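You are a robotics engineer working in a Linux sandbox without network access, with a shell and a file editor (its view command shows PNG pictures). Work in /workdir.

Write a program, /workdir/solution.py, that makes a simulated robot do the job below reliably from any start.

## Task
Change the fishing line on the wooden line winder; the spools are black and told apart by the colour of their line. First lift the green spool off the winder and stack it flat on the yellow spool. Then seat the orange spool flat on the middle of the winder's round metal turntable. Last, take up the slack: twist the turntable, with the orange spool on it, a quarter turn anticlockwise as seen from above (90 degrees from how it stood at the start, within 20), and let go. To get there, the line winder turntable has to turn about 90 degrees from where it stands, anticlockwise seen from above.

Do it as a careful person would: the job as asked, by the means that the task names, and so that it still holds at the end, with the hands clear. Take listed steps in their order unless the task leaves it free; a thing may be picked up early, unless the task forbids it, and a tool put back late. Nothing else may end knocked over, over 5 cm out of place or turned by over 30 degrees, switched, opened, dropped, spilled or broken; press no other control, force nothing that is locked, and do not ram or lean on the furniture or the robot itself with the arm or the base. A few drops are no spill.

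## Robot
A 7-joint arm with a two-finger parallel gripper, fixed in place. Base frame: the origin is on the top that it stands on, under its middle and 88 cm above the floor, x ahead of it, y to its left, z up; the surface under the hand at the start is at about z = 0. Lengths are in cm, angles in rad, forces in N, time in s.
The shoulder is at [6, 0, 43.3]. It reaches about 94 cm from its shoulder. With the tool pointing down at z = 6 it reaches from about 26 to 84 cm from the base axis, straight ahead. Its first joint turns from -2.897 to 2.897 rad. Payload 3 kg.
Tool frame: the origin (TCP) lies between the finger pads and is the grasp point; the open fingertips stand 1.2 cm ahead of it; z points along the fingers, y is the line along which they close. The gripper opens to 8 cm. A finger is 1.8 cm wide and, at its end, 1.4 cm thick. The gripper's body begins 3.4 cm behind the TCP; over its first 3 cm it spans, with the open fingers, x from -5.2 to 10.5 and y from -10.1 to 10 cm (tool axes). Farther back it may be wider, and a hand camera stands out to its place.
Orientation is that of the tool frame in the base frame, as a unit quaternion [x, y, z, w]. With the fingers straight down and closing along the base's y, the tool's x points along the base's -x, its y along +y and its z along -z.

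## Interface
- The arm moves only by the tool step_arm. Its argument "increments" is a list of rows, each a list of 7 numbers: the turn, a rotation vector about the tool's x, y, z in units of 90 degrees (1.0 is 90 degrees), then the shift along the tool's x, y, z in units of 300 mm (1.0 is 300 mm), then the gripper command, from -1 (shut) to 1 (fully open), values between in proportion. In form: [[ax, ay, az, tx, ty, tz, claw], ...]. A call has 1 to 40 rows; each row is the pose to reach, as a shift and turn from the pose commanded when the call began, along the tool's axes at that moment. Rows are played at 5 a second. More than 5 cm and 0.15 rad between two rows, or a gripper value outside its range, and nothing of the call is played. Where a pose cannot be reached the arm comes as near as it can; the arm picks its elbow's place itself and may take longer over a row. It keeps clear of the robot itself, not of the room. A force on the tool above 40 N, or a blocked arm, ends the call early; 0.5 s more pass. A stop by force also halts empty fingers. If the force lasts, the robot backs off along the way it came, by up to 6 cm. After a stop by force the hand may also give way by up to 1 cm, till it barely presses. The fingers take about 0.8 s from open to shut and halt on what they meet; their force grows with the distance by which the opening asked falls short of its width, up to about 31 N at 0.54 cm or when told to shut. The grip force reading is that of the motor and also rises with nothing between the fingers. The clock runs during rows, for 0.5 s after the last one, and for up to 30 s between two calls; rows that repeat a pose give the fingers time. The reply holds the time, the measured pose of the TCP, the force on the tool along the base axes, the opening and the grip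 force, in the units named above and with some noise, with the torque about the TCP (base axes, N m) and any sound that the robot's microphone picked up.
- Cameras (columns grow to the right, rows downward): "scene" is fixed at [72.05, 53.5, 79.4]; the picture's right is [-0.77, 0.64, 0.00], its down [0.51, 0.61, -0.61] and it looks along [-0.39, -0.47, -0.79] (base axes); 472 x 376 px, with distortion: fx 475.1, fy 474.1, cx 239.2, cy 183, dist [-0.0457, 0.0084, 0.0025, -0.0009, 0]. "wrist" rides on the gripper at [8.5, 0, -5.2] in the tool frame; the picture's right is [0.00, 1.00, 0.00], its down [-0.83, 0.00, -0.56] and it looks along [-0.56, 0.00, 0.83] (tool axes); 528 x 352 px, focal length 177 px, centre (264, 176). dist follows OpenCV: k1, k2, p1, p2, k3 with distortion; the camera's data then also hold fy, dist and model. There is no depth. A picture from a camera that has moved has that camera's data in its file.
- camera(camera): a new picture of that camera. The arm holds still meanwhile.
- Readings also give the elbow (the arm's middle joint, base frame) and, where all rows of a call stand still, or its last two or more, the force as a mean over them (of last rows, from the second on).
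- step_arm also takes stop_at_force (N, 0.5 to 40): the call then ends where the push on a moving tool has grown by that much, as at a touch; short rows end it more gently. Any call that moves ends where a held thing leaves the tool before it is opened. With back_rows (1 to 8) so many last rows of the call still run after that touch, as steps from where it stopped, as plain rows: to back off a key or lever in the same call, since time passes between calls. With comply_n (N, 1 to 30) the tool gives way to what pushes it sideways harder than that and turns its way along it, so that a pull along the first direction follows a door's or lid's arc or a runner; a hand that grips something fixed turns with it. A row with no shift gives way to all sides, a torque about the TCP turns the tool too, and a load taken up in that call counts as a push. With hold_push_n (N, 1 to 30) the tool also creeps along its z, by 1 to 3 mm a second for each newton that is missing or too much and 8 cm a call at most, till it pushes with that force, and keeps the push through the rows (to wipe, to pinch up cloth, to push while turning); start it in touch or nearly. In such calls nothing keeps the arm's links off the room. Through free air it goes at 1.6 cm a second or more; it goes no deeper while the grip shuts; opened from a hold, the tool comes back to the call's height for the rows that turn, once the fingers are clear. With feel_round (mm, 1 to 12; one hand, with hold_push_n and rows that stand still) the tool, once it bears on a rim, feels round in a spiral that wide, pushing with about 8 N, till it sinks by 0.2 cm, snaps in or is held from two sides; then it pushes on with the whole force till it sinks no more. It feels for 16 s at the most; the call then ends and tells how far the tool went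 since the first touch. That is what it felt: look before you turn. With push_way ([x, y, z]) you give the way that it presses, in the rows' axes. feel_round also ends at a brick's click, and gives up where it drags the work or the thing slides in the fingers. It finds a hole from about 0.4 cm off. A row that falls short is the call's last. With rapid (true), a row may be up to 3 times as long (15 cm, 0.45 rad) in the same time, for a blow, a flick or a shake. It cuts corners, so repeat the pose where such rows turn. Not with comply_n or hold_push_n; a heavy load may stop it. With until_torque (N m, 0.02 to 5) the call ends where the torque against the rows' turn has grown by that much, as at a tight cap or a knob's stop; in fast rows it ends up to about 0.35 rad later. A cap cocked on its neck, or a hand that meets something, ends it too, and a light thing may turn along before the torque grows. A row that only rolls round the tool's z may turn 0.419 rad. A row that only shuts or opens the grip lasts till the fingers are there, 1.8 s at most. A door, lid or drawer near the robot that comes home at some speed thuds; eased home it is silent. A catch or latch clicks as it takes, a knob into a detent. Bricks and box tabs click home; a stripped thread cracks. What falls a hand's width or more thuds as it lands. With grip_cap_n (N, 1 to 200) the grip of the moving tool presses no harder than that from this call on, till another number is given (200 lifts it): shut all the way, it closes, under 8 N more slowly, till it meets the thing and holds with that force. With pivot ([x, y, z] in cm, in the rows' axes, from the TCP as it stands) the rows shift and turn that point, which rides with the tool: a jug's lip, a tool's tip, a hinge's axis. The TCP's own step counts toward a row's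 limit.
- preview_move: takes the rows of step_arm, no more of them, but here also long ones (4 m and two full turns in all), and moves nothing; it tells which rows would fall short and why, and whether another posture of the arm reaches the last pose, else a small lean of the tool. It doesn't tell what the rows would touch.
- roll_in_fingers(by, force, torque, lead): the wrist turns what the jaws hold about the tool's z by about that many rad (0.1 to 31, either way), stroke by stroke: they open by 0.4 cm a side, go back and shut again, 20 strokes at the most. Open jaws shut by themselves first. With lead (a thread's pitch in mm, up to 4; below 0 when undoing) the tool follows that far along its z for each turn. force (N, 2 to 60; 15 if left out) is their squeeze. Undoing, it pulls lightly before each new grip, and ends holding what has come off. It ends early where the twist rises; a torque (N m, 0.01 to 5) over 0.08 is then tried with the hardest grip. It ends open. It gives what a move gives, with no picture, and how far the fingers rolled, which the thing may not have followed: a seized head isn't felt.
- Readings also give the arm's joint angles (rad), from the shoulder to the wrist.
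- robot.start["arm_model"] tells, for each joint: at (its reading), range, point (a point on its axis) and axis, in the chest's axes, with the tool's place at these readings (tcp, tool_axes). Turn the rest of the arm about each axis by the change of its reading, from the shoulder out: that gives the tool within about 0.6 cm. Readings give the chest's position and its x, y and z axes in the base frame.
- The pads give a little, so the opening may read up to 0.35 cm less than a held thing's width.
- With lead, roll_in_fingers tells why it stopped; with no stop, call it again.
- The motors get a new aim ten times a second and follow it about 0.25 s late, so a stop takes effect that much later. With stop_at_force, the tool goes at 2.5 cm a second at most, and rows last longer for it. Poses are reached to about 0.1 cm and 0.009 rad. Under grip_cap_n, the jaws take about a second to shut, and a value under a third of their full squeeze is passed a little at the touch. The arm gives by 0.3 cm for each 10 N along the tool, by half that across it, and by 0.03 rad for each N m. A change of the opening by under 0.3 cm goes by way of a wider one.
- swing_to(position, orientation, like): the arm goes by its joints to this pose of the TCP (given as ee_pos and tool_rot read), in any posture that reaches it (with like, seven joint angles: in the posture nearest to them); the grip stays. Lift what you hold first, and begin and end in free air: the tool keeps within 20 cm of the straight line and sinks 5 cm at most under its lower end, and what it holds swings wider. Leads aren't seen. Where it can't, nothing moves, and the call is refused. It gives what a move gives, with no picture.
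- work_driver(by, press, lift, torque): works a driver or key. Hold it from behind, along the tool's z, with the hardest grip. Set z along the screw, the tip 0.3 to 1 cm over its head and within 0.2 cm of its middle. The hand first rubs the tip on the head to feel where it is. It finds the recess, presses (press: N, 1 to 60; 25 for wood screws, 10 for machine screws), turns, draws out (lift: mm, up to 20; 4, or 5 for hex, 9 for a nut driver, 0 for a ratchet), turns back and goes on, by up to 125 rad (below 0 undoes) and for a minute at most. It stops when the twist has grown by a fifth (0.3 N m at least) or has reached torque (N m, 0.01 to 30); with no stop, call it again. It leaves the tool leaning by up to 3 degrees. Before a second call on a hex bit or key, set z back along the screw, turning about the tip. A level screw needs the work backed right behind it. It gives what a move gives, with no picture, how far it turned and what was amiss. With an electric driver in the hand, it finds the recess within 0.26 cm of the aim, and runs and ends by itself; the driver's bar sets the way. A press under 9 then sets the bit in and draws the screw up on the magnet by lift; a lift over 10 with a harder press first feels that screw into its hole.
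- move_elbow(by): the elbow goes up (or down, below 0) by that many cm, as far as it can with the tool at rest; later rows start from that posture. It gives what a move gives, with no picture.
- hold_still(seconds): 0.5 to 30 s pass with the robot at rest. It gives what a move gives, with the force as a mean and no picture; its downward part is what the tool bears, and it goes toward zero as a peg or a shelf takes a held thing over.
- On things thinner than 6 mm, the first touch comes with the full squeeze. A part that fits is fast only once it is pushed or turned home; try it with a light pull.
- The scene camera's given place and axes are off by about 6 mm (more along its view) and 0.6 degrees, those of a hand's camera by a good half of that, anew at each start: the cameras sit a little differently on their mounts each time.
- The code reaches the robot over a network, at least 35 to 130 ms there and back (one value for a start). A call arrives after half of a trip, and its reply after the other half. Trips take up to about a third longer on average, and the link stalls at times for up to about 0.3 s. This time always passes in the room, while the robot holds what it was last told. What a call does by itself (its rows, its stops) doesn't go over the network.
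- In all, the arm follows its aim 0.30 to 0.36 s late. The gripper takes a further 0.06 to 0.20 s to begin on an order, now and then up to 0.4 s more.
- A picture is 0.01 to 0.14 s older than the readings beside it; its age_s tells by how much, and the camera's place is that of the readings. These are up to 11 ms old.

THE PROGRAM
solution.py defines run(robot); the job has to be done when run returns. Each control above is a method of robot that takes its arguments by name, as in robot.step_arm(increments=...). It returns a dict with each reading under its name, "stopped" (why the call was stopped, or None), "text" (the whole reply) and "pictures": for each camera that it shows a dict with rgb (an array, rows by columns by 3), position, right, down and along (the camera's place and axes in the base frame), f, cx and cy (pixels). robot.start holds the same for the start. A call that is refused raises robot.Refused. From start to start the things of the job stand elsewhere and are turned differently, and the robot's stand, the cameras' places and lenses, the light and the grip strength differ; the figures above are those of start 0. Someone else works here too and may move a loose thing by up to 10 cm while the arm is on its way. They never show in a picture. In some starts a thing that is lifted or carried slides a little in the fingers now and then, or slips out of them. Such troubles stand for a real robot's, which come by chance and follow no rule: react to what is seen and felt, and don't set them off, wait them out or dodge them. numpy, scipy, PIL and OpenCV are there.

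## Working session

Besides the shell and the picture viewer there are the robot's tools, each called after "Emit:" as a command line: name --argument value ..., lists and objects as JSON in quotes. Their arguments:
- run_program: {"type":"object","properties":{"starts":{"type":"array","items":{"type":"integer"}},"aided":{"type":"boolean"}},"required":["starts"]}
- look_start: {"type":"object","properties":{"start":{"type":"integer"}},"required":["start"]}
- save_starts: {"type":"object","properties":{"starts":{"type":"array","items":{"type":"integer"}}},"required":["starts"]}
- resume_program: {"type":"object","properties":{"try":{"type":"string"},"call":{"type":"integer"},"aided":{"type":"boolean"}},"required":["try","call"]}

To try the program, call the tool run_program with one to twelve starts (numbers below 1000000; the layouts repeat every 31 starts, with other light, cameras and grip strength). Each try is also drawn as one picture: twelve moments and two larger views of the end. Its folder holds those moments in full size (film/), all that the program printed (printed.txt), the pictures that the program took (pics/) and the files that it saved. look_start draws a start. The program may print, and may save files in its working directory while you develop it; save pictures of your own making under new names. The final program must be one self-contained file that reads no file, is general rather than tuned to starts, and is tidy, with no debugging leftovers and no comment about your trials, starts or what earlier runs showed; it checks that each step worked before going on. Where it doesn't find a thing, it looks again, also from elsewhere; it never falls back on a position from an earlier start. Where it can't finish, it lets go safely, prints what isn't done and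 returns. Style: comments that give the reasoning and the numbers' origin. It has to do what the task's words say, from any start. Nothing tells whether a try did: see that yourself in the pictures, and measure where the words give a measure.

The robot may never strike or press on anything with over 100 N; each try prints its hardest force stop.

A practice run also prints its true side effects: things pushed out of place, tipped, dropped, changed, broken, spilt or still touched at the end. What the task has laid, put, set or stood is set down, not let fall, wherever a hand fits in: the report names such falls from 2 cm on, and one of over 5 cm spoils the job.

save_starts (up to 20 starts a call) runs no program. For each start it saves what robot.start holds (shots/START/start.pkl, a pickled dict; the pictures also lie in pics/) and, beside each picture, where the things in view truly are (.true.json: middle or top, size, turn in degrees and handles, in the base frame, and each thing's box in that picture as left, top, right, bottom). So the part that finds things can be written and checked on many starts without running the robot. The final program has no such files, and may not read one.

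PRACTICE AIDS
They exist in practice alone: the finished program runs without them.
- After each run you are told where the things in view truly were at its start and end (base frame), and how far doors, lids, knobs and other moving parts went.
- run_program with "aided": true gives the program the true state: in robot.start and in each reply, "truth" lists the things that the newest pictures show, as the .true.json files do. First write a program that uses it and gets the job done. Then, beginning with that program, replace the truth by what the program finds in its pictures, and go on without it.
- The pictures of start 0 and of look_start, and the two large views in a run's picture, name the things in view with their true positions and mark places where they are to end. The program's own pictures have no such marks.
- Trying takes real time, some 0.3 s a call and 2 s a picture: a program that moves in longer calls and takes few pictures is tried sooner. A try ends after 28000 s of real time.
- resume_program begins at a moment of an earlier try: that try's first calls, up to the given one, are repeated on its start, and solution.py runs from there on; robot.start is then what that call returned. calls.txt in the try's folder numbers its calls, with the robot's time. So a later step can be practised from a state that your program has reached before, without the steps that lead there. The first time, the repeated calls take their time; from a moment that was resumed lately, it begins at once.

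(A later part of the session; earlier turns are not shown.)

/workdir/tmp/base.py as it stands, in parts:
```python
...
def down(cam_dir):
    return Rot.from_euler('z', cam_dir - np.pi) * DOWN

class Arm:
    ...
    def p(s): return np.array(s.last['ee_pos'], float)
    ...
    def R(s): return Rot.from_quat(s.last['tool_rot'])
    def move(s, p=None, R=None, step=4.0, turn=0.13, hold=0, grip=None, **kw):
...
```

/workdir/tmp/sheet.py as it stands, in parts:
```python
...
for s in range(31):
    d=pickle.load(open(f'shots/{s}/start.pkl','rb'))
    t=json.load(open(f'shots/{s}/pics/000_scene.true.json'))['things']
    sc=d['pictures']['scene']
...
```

View /workdir/runs/003_start0/film.png

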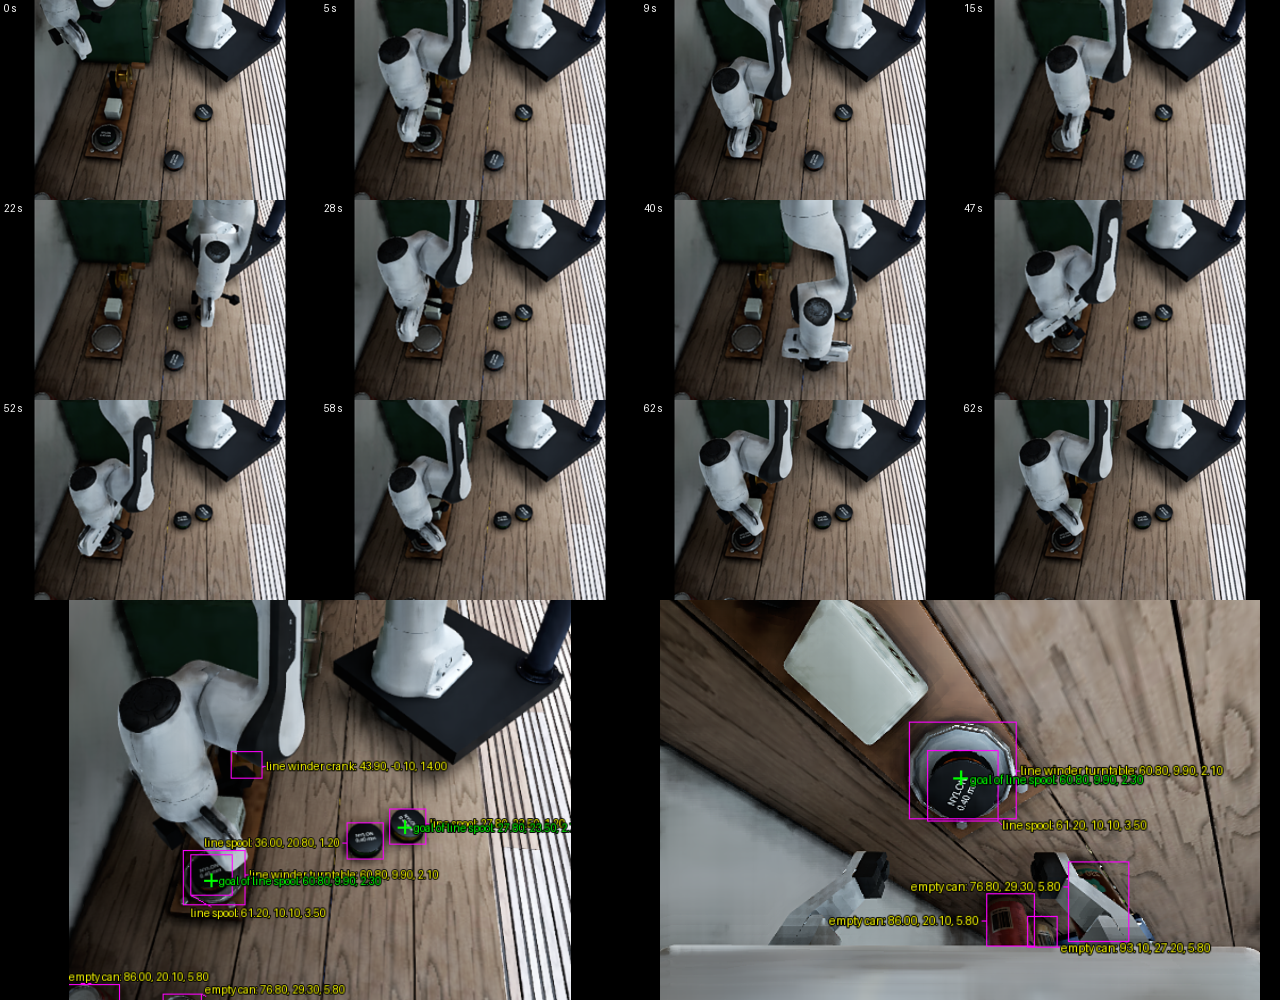

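```bash
cd /workdir; cat > tmp/mont.py <<'E'
import sys, glob, cv2, numpy as np, os
# mont.py out cols scale files...
out, cols, sc = sys.argv[1], int(sys.argv[2]), float(sys.argv[3])
ims=[]
for f in sys.argv[4:]:
    im=cv2.imread(f); im=cv2.resize(im,(int(528*sc),int(352*sc)),interpolation=cv2.INTER_CUBIC if sc>1 else cv2.INTER_AREA)
    cv2.putText(im,os.path.basename(f)[:-4],(3,im.shape[0]-5),0,0.5,(0,0,255),1); ims.append(im)
while len(ims)%cols: ims.append(ims[0]*0)
cv2.imwrite(out,np.vstack([np.hstack(ims[i:i+cols]) for i in range(0,len(ims),cols)]))
E
ls runs/003_start0/pics/*wrist.png | xargs -n1 basename | tr '\n' ' '; P=runs/003_start0/pics; python3 tmp/mont.py tmp/m.png 3 1 $(ls $P/*wrist.png | sed -n '2,8p;14,21p')
```

```text
000_wrist.png 002_wrist.png 004_wrist.png 007_wrist.png 009_wrist.png 011_wrist.png 014_wrist.png 016_wrist.png 019_wrist.png 021_wrist.png 023_wrist.png 026_wrist.png 028_wrist.png 030_wrist.png 033_wrist.png 035_wrist.png 039_wrist.png 041_wrist.png 043_wrist.png 046_wrist.png 050_wrist.png 052_wrist.png 054_wrist.png 057_wrist.png 059_wrist.png 061_wrist.png 064_wrist.png 066_wrist.png 068_wrist.png 
```

View /workdir/tmp/m.png

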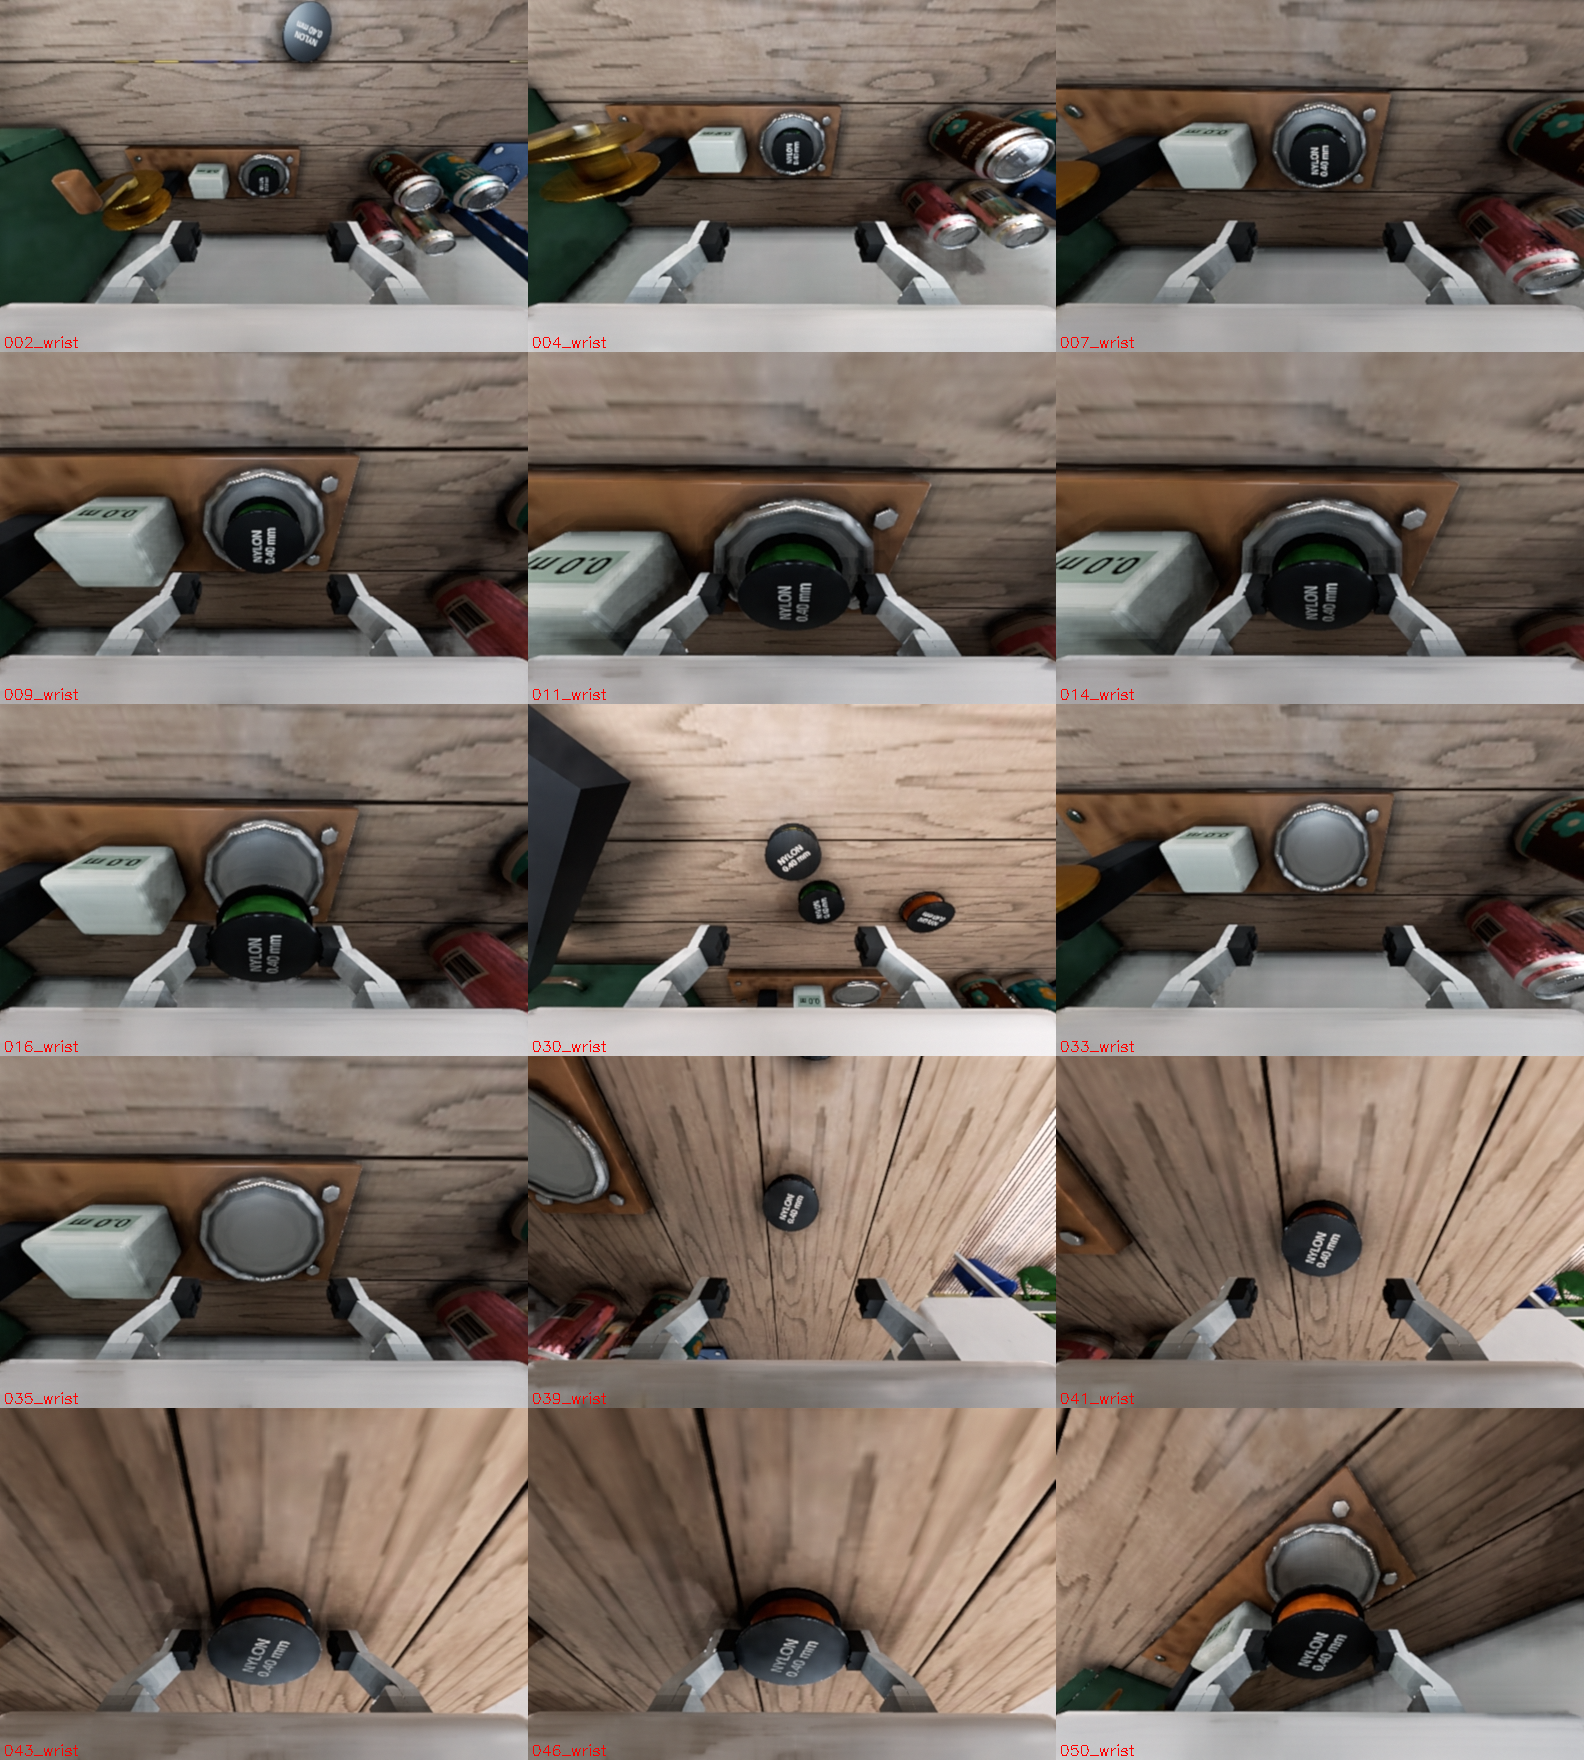

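```bash
cd /workdir; cat > tmp/cam.py <<'E'
import numpy as np, cv2, json, pickle
class Cam:
    def __init__(s, pic):
        s.rgb = np.asarray(pic['rgb'])
        s.pos = np.array(pic['position'], float)
        A = np.array([pic['right'], pic['down'], pic['along']], float)
        U, _, Vt = np.linalg.svd(A); s.A = U @ Vt
        s.f = pic['f']; s.fy = pic.get('fy', s.f); s.cx = pic['cx']; s.cy = pic['cy']
        s.dist = np.array(pic.get('dist', [0] * 5), float)
    def project(s, P):
        q = (np.asarray(P, float) - s.pos) @ s.A.T
        z = np.maximum(q[..., 2], 1e-3); x = q[..., 0] / z; y = q[..., 1] / z
        k1, k2, p1, p2, k3 = s.dist
        r2 = x * x + y * y; k = 1 + r2 * (k1 + r2 * (k2 + r2 * k3))
        xd = x * k + 2 * p1 * x * y + p2 * (r2 + 2 * x * x); yd = y * k + p1 * (r2 + 2 * y * y) + 2 * p2 * x * y
        return np.stack([s.f * xd + s.cx, s.fy * yd + s.cy], -1)
    def ray(s, px):
        K = np.array([[s.f, 0, s.cx], [0, s.fy, s.cy], [0, 0, 1]])
        n = cv2.undistortPoints(np.array(px, float).reshape(-1, 1, 2), K, s.dist).reshape(-1, 2)
        return np.c_[n, np.ones(len(n))] @ s.A
    def onz(s, px, z):
        d = s.ray(px); return s.pos + d * ((z - s.pos[2]) / d[:, 2])[:, None]
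    def rect(s, c, z, half, res, ang=0):
        g = np.arange(-half, half + res / 2, res); X, Y = np.meshgrid(g, -g)
        ca, sa = np.cos(ang), np.sin(ang)
        P = np.stack([c[0] + ca * X - sa * Y, c[1] + sa * X + ca * Y, np.full_like(X, z)], -1)
        px = s.project(P).astype(np.float32)
        return cv2.remap(s.rgb, px[..., 0], px[..., 1], cv2.INTER_CUBIC)
def load(base):
    d = json.load(open(base + '.json')); d['rgb'] = cv2.imread(base + '.png')[..., ::-1].copy(); return Cam(d)
def tri(obs):
    M = np.zeros((3, 3)); b = np.zeros(3)
    for c, px in obs:
        d = c.ray([px])[0]; d /= np.linalg.norm(d); Q = np.eye(3) - np.outer(d, d); M += Q; b += Q @ c.pos
    return np.linalg.solve(M, b)
E
cat > tmp/a.py <<'E'
import sys; sys.path.insert(0,'tmp')
from cam import *
P='runs/003_start0/pics/'
T=np.array([60.8,9.9])
rows=[]
for z,c,half,res in ((2.6,T,7,0.035),(7.2,T+10.5*np.array([-.707,-.707]),7,0.035)):
    ims=[]
    for n in ('004','033','035','068'):
        try: cam=load(P+n+'_wrist')
        except Exception as e: print(e); continue
        im=cam.rect(c,z,half,res,np.pi/4).copy()
        for k in range(-6,7):
            q=int(round((k+half)/res)); cv2.line(im,(q,195),(q,205),(255,0,0),1); cv2.line(im,(195,q),(205,q),(255,0,0),1)
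        ims.append(im)
    rows.append(np.hstack(ims))
cv2.imwrite('tmp/m.png',np.vstack(rows)[...,::-1])
E
python3 tmp/a.py
```

```text
(no output)
```

View /workdir/tmp/m.png

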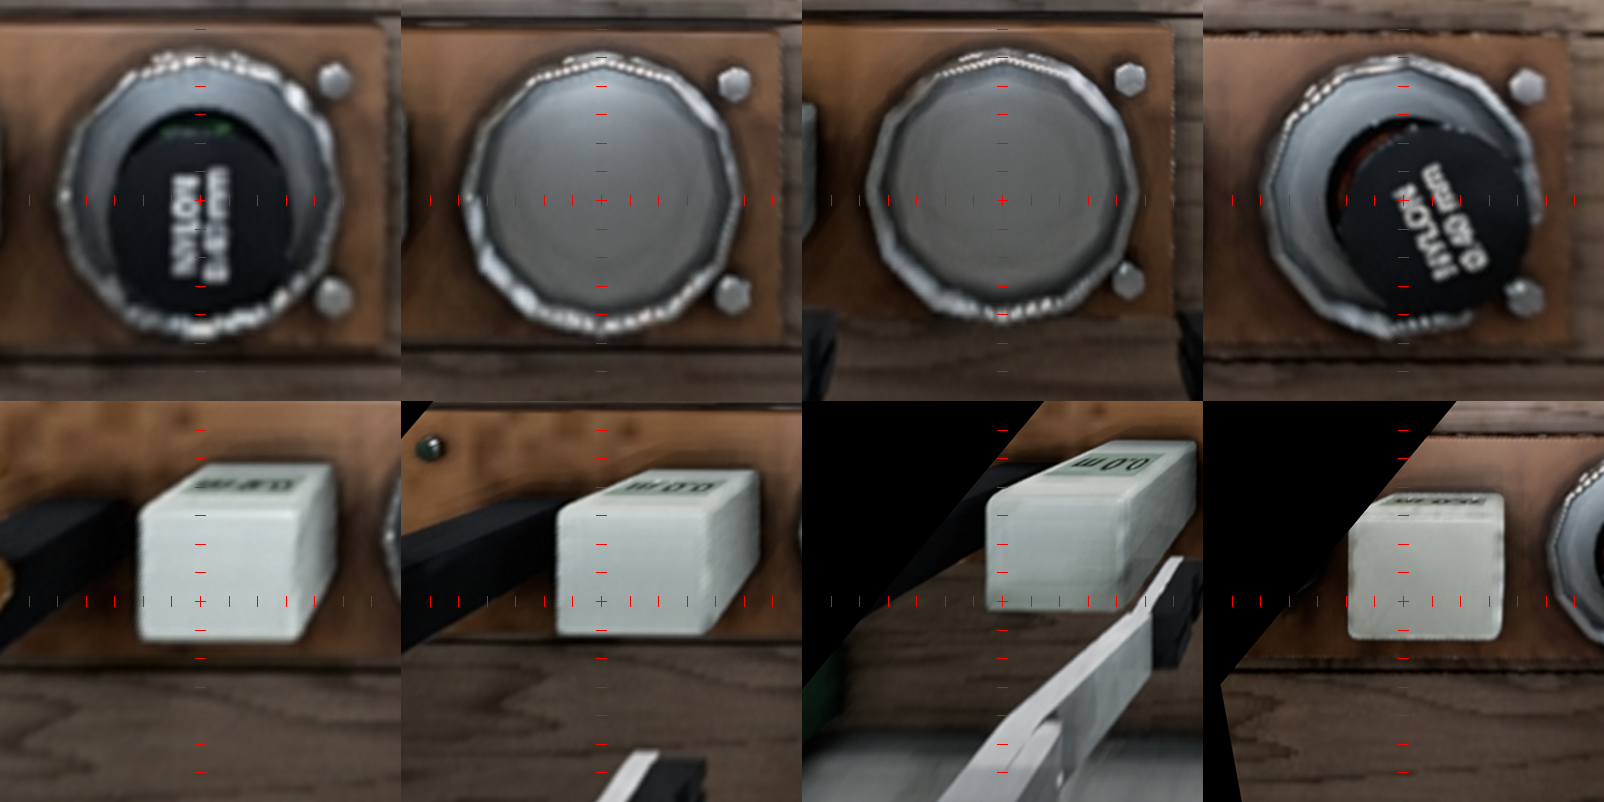

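```bash
cd /workdir; P=runs/003_start0/pics; python3 tmp/mont.py tmp/m.png 2 1.6 $P/054_wrist.png $P/057_wrist.png $P/061_wrist.png $P/066_wrist.png; ls runs/003_start0/film; python3 -c "
import cv2
im=cv2.imread('runs/003_start0/pics/068_wrist.png'); cv2.imwrite('tmp/m2.png',cv2.resize(im[0:200,80:380],None,fx=3,fy=3,interpolation=cv2.INTER_CUBIC))"
```

```text
00_0s.png
01_5s.png
02_9s.png
03_15s.png
04_22s.png
05_28s.png
06_40s.png
07_47s.png
08_52s.png
09_58s.png
10_62s.png
11_62s.png
```

View /workdir/tmp/m.png

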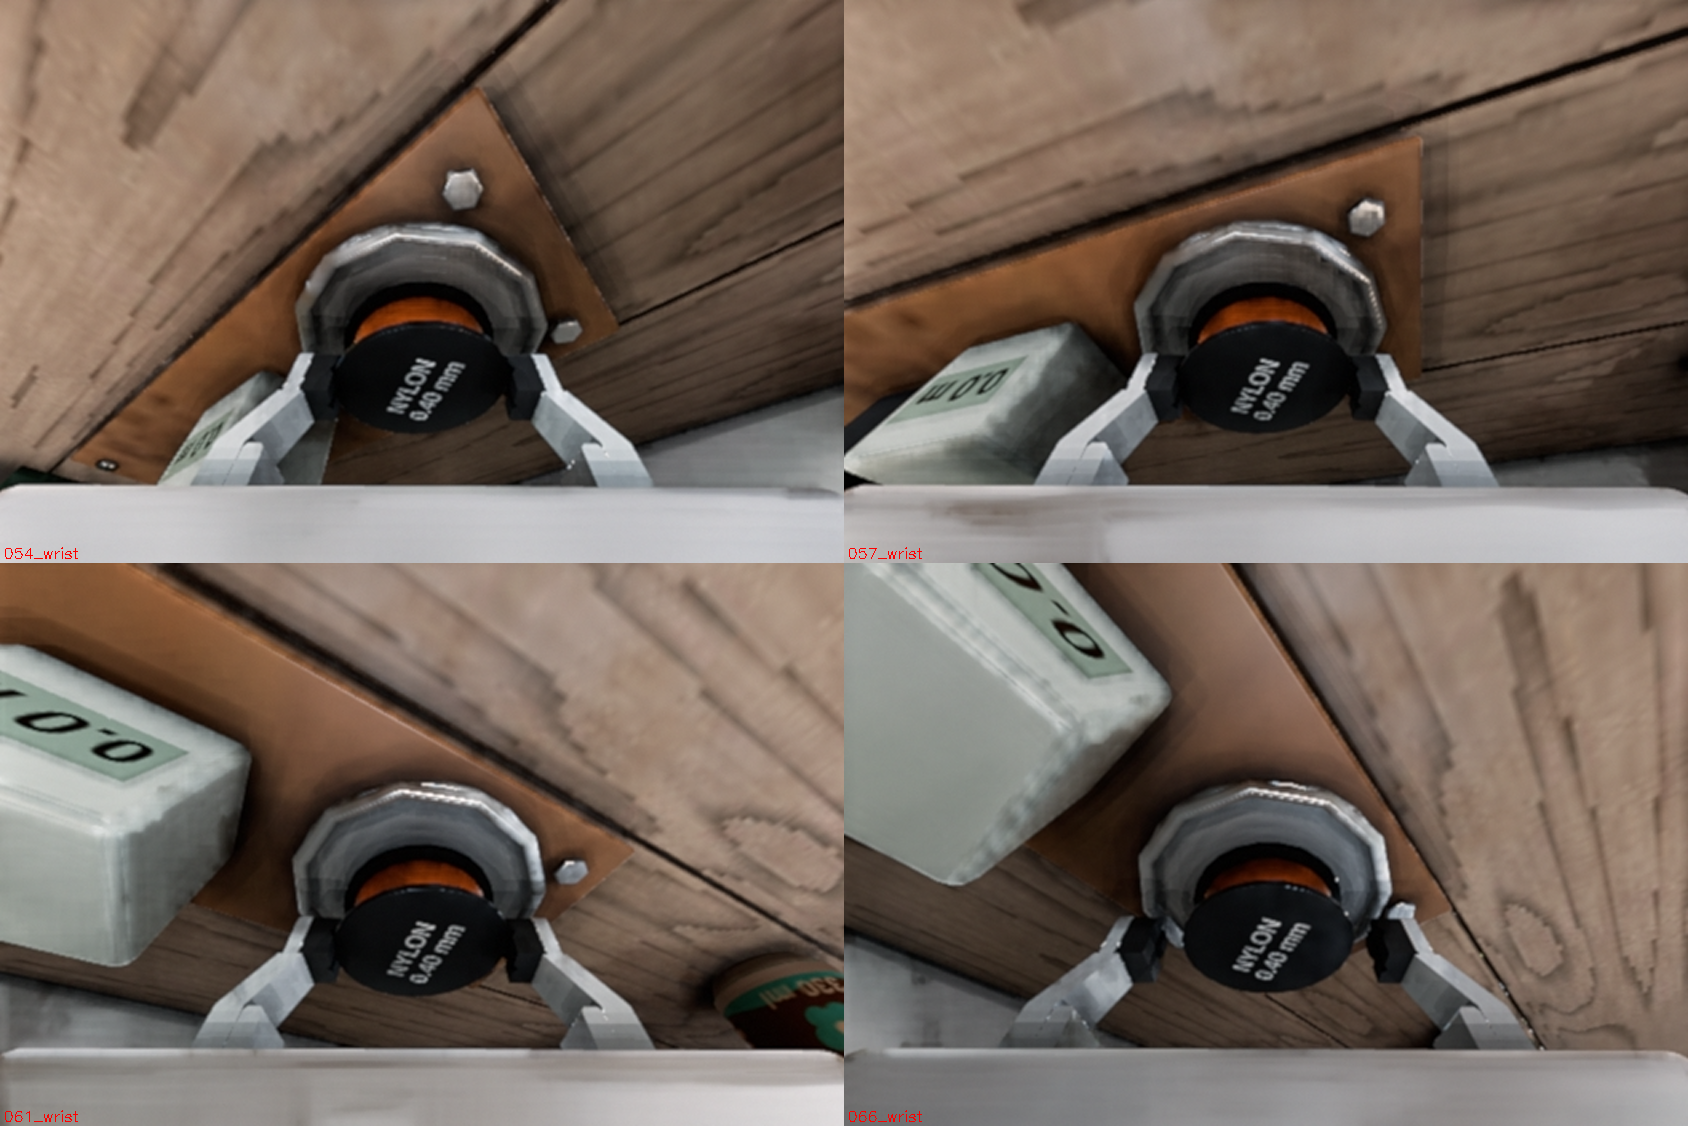

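```bash
cd /workdir; cat > tmp/a.py <<'E'
import sys; sys.path.insert(0,'tmp')
from cam import *
ims=[]
for s in (0,6,14,22):
    cam=load(f'shots/{s}/pics/000_scene')
    half=30;res=.15
    im=cam.rect((0,0),10,half,res).copy()
    for k in range(-30,31,5):
        q=int(round((k+half)/res)); c=(255,0,0) if k==0 else (255,255,0)
        for j in range(-30,31,5):
            cv2.circle(im,(q,int(round((j+half)/res))),1,c if j else (255,0,0),-1)
    ims.append(im)
cv2.imwrite('tmp/m.png',np.hstack(ims)[...,::-1])
E
python3 tmp/a.py
cat tmp/base.py > solution.py; cat >> solution.py <<'E'

def run(robot):
    a = Arm(robot)
    th = robot.start['truth']
    sp = [np.array(t['centre']) for t in th if t['name'] == 'line spool']
    seat = [t for t in th if 'seat' in t['name']][0]
    T = np.array(seat['top']); ua = np.radians(seat['yaw'])
    u = np.array([np.cos(ua), np.sin(ua), 0]); w = np.array([-u[1], u[0], 0])
    Z = np.array([0, 0, 1.])
    mid = T - 14 * w; mid[2] = a.p[2]
    a.move(mid, down(ua - np.pi / 2))
    Y = sp[1].copy(); Y[2] = 0
    o = Y - [6, 0, 0]; o /= np.linalg.norm(o)
    near = Y + 14 * o + 8 * Z
    a.move(near + 10 * Z); a.move(near)
    phi = ua - np.pi / 2
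    az = np.arctan2(o[1], o[0])
    phi = az + (phi - az) % (2 * np.pi)
    for k in range(7):
        f = az + np.radians(90 + 45 * k)
        a.move(near, down(f))
        for z in (6.7, 4.4):
            d = a.R.inv().apply(Y + z * Z - a.p)
            rows = [[0, 0, 0] + list(d * j / 4 / 30) + [1] for j in range(1, 5)]
            r = robot.preview_move(increments=rows)
            print('PREVIEW', 90 + 45 * k, round(np.degrees(f)), z, {k: v for k, v in r.items() if k not in ('truth', 'text')} if k == 0 else '', r['text'])
E
```

```text
(no output)
```

View /workdir/tmp/m.png

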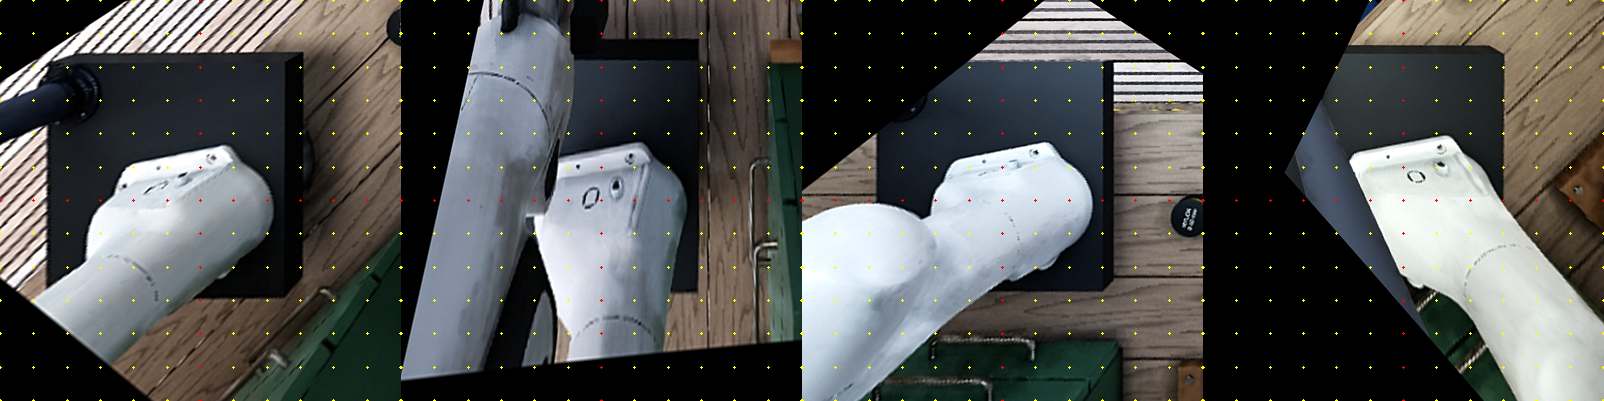

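Emit:
run_program --starts '[14]' --aided true

```text
start 14: the program ran to its end; ended at 22 s after 24 calls; force stops 0; side effects: none; picture: runs/004_start14/film.png
truly, at the start (base frame, cm): line spool middle [50.0, -36.0, 3.5], turned 90.0 degrees; line spool middle [25.2, -5.0, 1.2], turned 74.0 degrees; line spool middle [51.8, -16.7, 1.2], turned 129.0 degrees; line winder's spool seat top [50.0, -36.0, 2.3], turned 180.0 degrees; line winder turntable middle [50.0, -36.0, 2.1], turned to -0.0 degrees (shut 0.0, open 360.0); lure drawer middle [-7.0, -35.7, 23.4], slid to 0.0 (shut 0.0, open 17.0); line winder crank middle [31.0, -31.1, 14.0], turned to -0.0 degrees (shut 0.0, open 360.0); spool drawer middle [-7.0, -35.7, 14.2], slid to 0.0 (shut 0.0, open 17.0); sinker drawer middle [-7.0, -35.7, 5.0], slid to 0.0 (shut 0.0, open 17.0)
truly, at the end (base frame, cm): line spool middle [50.0, -36.0, 3.5], turned 90.0 degrees; line spool middle [25.2, -5.0, 1.2], turned 74.0 degrees; line spool middle [51.8, -16.7, 1.2], turned 129.0 degrees; line winder's spool seat top [50.0, -36.0, 2.3], turned 180.0 degrees; line winder turntable middle [50.0, -36.0, 2.1], turned to -0.0 degrees (shut 0.0, open 360.0); line winder crank middle [31.0, -31.1, 14.0], turned to -0.0 degrees (shut 0.0, open 360.0); empty can middle [75.0, -18.4, 5.8], turned -120.0 degrees; empty can middle [75.0, -31.4, 5.8], turned 140.0 degrees
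truly, parts that move: line winder turntable turns from 0 (shut) to 360 (open) degrees: -0 at the start, -0 to -0 on the way, -0 at the end; lure drawer slides from 0 (shut) to 170 (open) mm: 0 at the start, 0 to 0 on the way, 0 at the end; line winder crank turns from 0 (shut) to 360 (open) degrees: -0 at the start, -0 to -0 on the way, -0 at the end; spool drawer slides from 0 (shut) to 170 (open) mm: 0 at the start, 0 to 0 on the way, 0 at the end; sinker drawer slides from 0 (shut) to 170 (open) mm: 0 at the start, 0 to 0 on the way, 0 at the end
  ] -> [38.67, -8.53, 8.0] None F [0.3, 0.0, 0.3] T [0.01, -0.01, -0.02] w 7.99 0.2 j [-0.271, 0.468, 0.068, 2.794, 0.243, -0.122, 1.381] t 7.8 []
PREVIEW 90 75 6.7 {'stopped': None, 'every row is in reach': '', 'pictures': {}} every row is in reach
PREVIEW 90 75 4.4 {'stopped': None, 'every row is in reach': '', 'pictures': {}} every row is in reach
move [38.75 -8.53  8.  ] -> [38.74, -8.41, 7.97] None F [-0.3, 0.2, -0.3] T [0.02, 0.01, 0.02] w 7.99 0.0 j [-0.244, 0.466, -0.03, 2.798, -0.103, -0.12, 0.869] t 10.2 []
PREVIEW 135 120 6.7  every row is in reach
PREVIEW 135 120 4.4  every row is in reach
move [38.75 -8.53  8.  ] -> [38.73, -8.59, 7.97] None F [0.0, 0.1, -0.7] T [0.04, 0.01, 0.03] w 7.99 0.0 j [-0.23, 0.475, -0.127, 2.78, -0.454, -0.127, 0.363] t 12.5 []
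PREVIEW 180 165 6.7  would fall short: row 4 (row 4: the arm would meet the robot's body; short by 0.6 cm and 0.0 rad; no clear posture reaches the last pose from here; it does with the tool turned by [-0.14, 0.227, 0.0] rad about the base axes)
PREVIEW 180 165 4.4  every row is in reach
move [38.75 -8.53  8.  ] -> [38.84, -8.53, 8.02] None F [-0.6, 0.3, 1.0] T [0.02, -0.01, 0.0] w 7.99 0.1 j [-0.279, 0.482, -0.15, 2.731, -0.817, -0.094, -0.129] t 14.8 []
PREVIEW 225 210 6.7  every row is in reach
PREVIEW 225 210 4.4  every row is in reach
move [38.75 -8.53  8.  ] -> [38.72, -8.56, 8.04] None F [-0.5, 1.0, 0.3] T [0.01, 0.02, -0.02] w 7.99 0.2 j [-0.365, 0.497, -0.127, 2.662, -1.236, -0.063, -0.562] t 17.1 []
PREVIEW 270 255 6.7  would fall short: row 4 (row 4: the arm would meet the robot's body; short by 0.7 cm and 0.0 rad; no clear posture reaches the last pose from here; it does with the tool turned by [-0.14, 0.227, 0.0] rad about the base axes)
PREVIEW 270 255 4.4  would fall short: row 4 (row 4: the arm would meet the robot's body; short by 0.6 cm and 0.0 rad; no clear posture reaches the last pose from here; it does with the tool turned by [-0.14, 0.227, 0.0] rad about the base axes)
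move [38.75 -8.53  8.  ] -> [38.68, -8.5, 7.98] None F [0.1, -0.2, 0.0] T [0.01, 0.02, 0.04] w 7.99 0.2 j [-0.546, 0.503, 0.03, 2.637, -1.368, 0.012, -1.25] t 19.4 []
PREVIEW 315 300 6.7  every row is in reach
PREVIEW 315 300 4.4  every row is in reach
move [38.75 -8.53  8.  ] -> [38.81, -8.54, 8.01] None F [-0.7, 0.1, -0.9] T [0.03, -0.01, 0.01] w 7.99 0.0 j [-0.665, 0.508, 0.138, 2.628, -1.405, 0.066, -2.032] t 21.7 []
PREVIEW 360 345 6.7  every row is in reach
PREVIEW 360 345 4.4  every row is in reach
```

Emit:
save_starts --starts '[31,32,33,34,35,36,37,38,39,40,41,42,43,44,45,46,47,48,49,50]'

```text
shots/31: start.pkl, pics/000_scene.true.json, pics/000_wrist.true.json
shots/32: start.pkl, pics/000_scene.true.json, pics/000_wrist.true.json
shots/33: start.pkl, pics/000_scene.true.json, pics/000_wrist.true.json
shots/34: start.pkl, pics/000_scene.true.json, pics/000_wrist.true.json
shots/35: start.pkl, pics/000_scene.true.json, pics/000_wrist.true.json
shots/36: start.pkl, pics/000_scene.true.json, pics/000_wrist.true.json
shots/37: start.pkl, pics/000_scene.true.json, pics/000_wrist.true.json
shots/38: start.pkl, pics/000_scene.true.json, pics/000_wrist.true.json
shots/39: start.pkl, pics/000_scene.true.json, pics/000_wrist.true.json
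shots/40: start.pkl, pics/000_scene.true.json, pics/000_wrist.true.json
shots/41: start.pkl, pics/000_scene.true.json, pics/000_wrist.true.json
shots/42: start.pkl, pics/000_scene.true.json, pics/000_wrist.true.json
shots/43: start.pkl, pics/000_scene.true.json, pics/000_wrist.true.json
shots/44: start.pkl, pics/000_scene.true.json, pics/000_wrist.true.json
shots/45: start.pkl, pics/000_scene.true.json, pics/000_wrist.true.json
shots/46: start.pkl, pics/000_scene.true.json, pics/000_wrist.true.json
shots/47: start.pkl, pics/000_scene.true.json, pics/000_wrist.true.json
shots/48: start.pkl, pics/000_scene.true.json, pics/000_wrist.true.json
shots/49: start.pkl, pics/000_scene.true.json, pics/000_wrist.true.json
shots/50: start.pkl, pics/000_scene.true.json, pics/000_wrist.true.json
```

Emit:
save_starts --starts '[51,52,53,54,55,56,57,58,59,60,61,62,63,64,65,66,67,68,69,70]'

```text
shots/51: start.pkl, pics/000_scene.true.json, pics/000_wrist.true.json
shots/52: start.pkl, pics/000_scene.true.json, pics/000_wrist.true.json
shots/53: start.pkl, pics/000_scene.true.json, pics/000_wrist.true.json
shots/54: start.pkl, pics/000_scene.true.json, pics/000_wrist.true.json
shots/55: start.pkl, pics/000_scene.true.json, pics/000_wrist.true.json
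shots/56: start.pkl, pics/000_scene.true.json, pics/000_wrist.true.json
shots/57: start.pkl, pics/000_scene.true.json, pics/000_wrist.true.json
shots/58: start.pkl, pics/000_scene.true.json, pics/000_wrist.true.json
shots/59: start.pkl, pics/000_scene.true.json, pics/000_wrist.true.json
shots/60: start.pkl, pics/000_scene.true.json, pics/000_wrist.true.json
shots/61: start.pkl, pics/000_scene.true.json, pics/000_wrist.true.json
shots/62: start.pkl, pics/000_scene.true.json, pics/000_wrist.true.json
shots/63: start.pkl, pics/000_scene.true.json, pics/000_wrist.true.json
shots/64: start.pkl, pics/000_scene.true.json, pics/000_wrist.true.json
shots/65: start.pkl, pics/000_scene.true.json, pics/000_wrist.true.json
shots/66: start.pkl, pics/000_scene.true.json, pics/000_wrist.true.json
shots/67: start.pkl, pics/000_scene.true.json, pics/000_wrist.true.json
shots/68: start.pkl, pics/000_scene.true.json, pics/000_wrist.true.json
shots/69: start.pkl, pics/000_scene.true.json, pics/000_wrist.true.json
shots/70: start.pkl, pics/000_scene.true.json, pics/000_wrist.true.json
```

Emit:
save_starts --starts '[71,72,73,74,75,76,77,78,79,80,81,82,83,84,85,86,87,88,89,90]'

```text
shots/71: start.pkl, pics/000_scene.true.json, pics/000_wrist.true.json
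shots/72: start.pkl, pics/000_scene.true.json, pics/000_wrist.true.json
shots/73: start.pkl, pics/000_scene.true.json, pics/000_wrist.true.json
shots/74: start.pkl, pics/000_scene.true.json, pics/000_wrist.true.json
shots/75: start.pkl, pics/000_scene.true.json, pics/000_wrist.true.json
shots/76: start.pkl, pics/000_scene.true.json, pics/000_wrist.true.json
shots/77: start.pkl, pics/000_scene.true.json, pics/000_wrist.true.json
shots/78: start.pkl, pics/000_scene.true.json, pics/000_wrist.true.json
shots/79: start.pkl, pics/000_scene.true.json, pics/000_wrist.true.json
shots/80: start.pkl, pics/000_scene.true.json, pics/000_wrist.true.json
shots/81: start.pkl, pics/000_scene.true.json, pics/000_wrist.true.json
shots/82: start.pkl, pics/000_scene.true.json, pics/000_wrist.true.json
shots/83: start.pkl, pics/000_scene.true.json, pics/000_wrist.true.json
shots/84: start.pkl, pics/000_scene.true.json, pics/000_wrist.true.json
shots/85: start.pkl, pics/000_scene.true.json, pics/000_wrist.true.json
shots/86: start.pkl, pics/000_scene.true.json, pics/000_wrist.true.json
shots/87: start.pkl, pics/000_scene.true.json, pics/000_wrist.true.json
shots/88: start.pkl, pics/000_scene.true.json, pics/000_wrist.true.json
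shots/89: start.pkl, pics/000_scene.true.json, pics/000_wrist.true.json
shots/90: start.pkl, pics/000_scene.true.json, pics/000_wrist.true.json
```

```bash
cd /workdir; cat > tmp/a.py <<'E'
import sys; sys.path.insert(0,'tmp')
from cam import *
ims=[]
for s in list(range(31,91,3)):
    cam=load(f'shots/{s}/pics/000_scene')
    t=json.load(open(f'shots/{s}/pics/000_scene.true.json'))['things']
    sp=[x['centre'] for x in t if x['name']=='line spool']
    seat=[x for x in t if 'seat' in x['name']][0]
    ua=np.radians(seat['yaw']); u=np.array([np.cos(ua),np.sin(ua)])
    a=cam.rect(np.array(seat['top'][:2])+12*u,4.7,22,.15,ua)[80:214]
    b=[cam.rect(p,2.4,5,.15)[:67,:67] for p in sp[1:]]
    im=np.hstack([a,np.vstack(b)]).copy()
    cv2.putText(im,str(s),(2,12),0,.4,(255,255,0),1)
    ims.append(im)
cv2.imwrite('tmp/m.png',np.vstack([np.hstack(ims[i:i+4]) for i in range(0,20,4)])[...,::-1])
for s in (0,31,62,4,35,66):
    d=pickle.load(open(f'shots/{s}/start.pkl','rb')); t=json.load(open(f'shots/{s}/pics/000_scene.true.json'))['things']
    print(s,d['ee_pos'],d['pictures']['scene']['position'],d['pictures']['scene']['f'],[x['centre'] for x in t if x['name']=='line spool'])
E
python3 tmp/a.py
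```

```text
0 [55.09, -10.01, 26.23] [72.05 53.5  79.4 ] 475.1 [[60.8, 9.9, 3.5], [27.8, 23.5, 1.2], [48.4, 30.5, 1.2]]
31 [50.89, 23.28, 28.9] [ 90.75  66.71 103.29] 490.2 [[60.8, 9.9, 3.5], [27.8, 23.5, 1.2], [48.4, 30.5, 1.2]]
62 [25.77, 35.18, 32.06] [88.33 38.62 72.35] 431.1 [[60.8, 9.9, 3.5], [27.8, 23.5, 1.2], [48.4, 30.5, 1.2]]
4 [41.34, 14.59, 25.04] [ 54.31 107.73  78.44] 490.2 [[52.9, 9.0, 3.5], [22.0, 16.3, 1.2], [45.8, 33.0, 1.2]]
35 [50.1, -9.06, 25.68] [51.14 55.83 84.02] 456.1 [[52.9, 9.0, 3.5], [22.0, 16.3, 1.2], [45.8, 33.0, 1.2]]
66 [36.78, 31.66, 24.95] [ 31.48 110.12  78.62] 490.2 [[52.9, 9.0, 3.5], [22.0, 16.3, 1.2], [45.8, 33.0, 1.2]]
```

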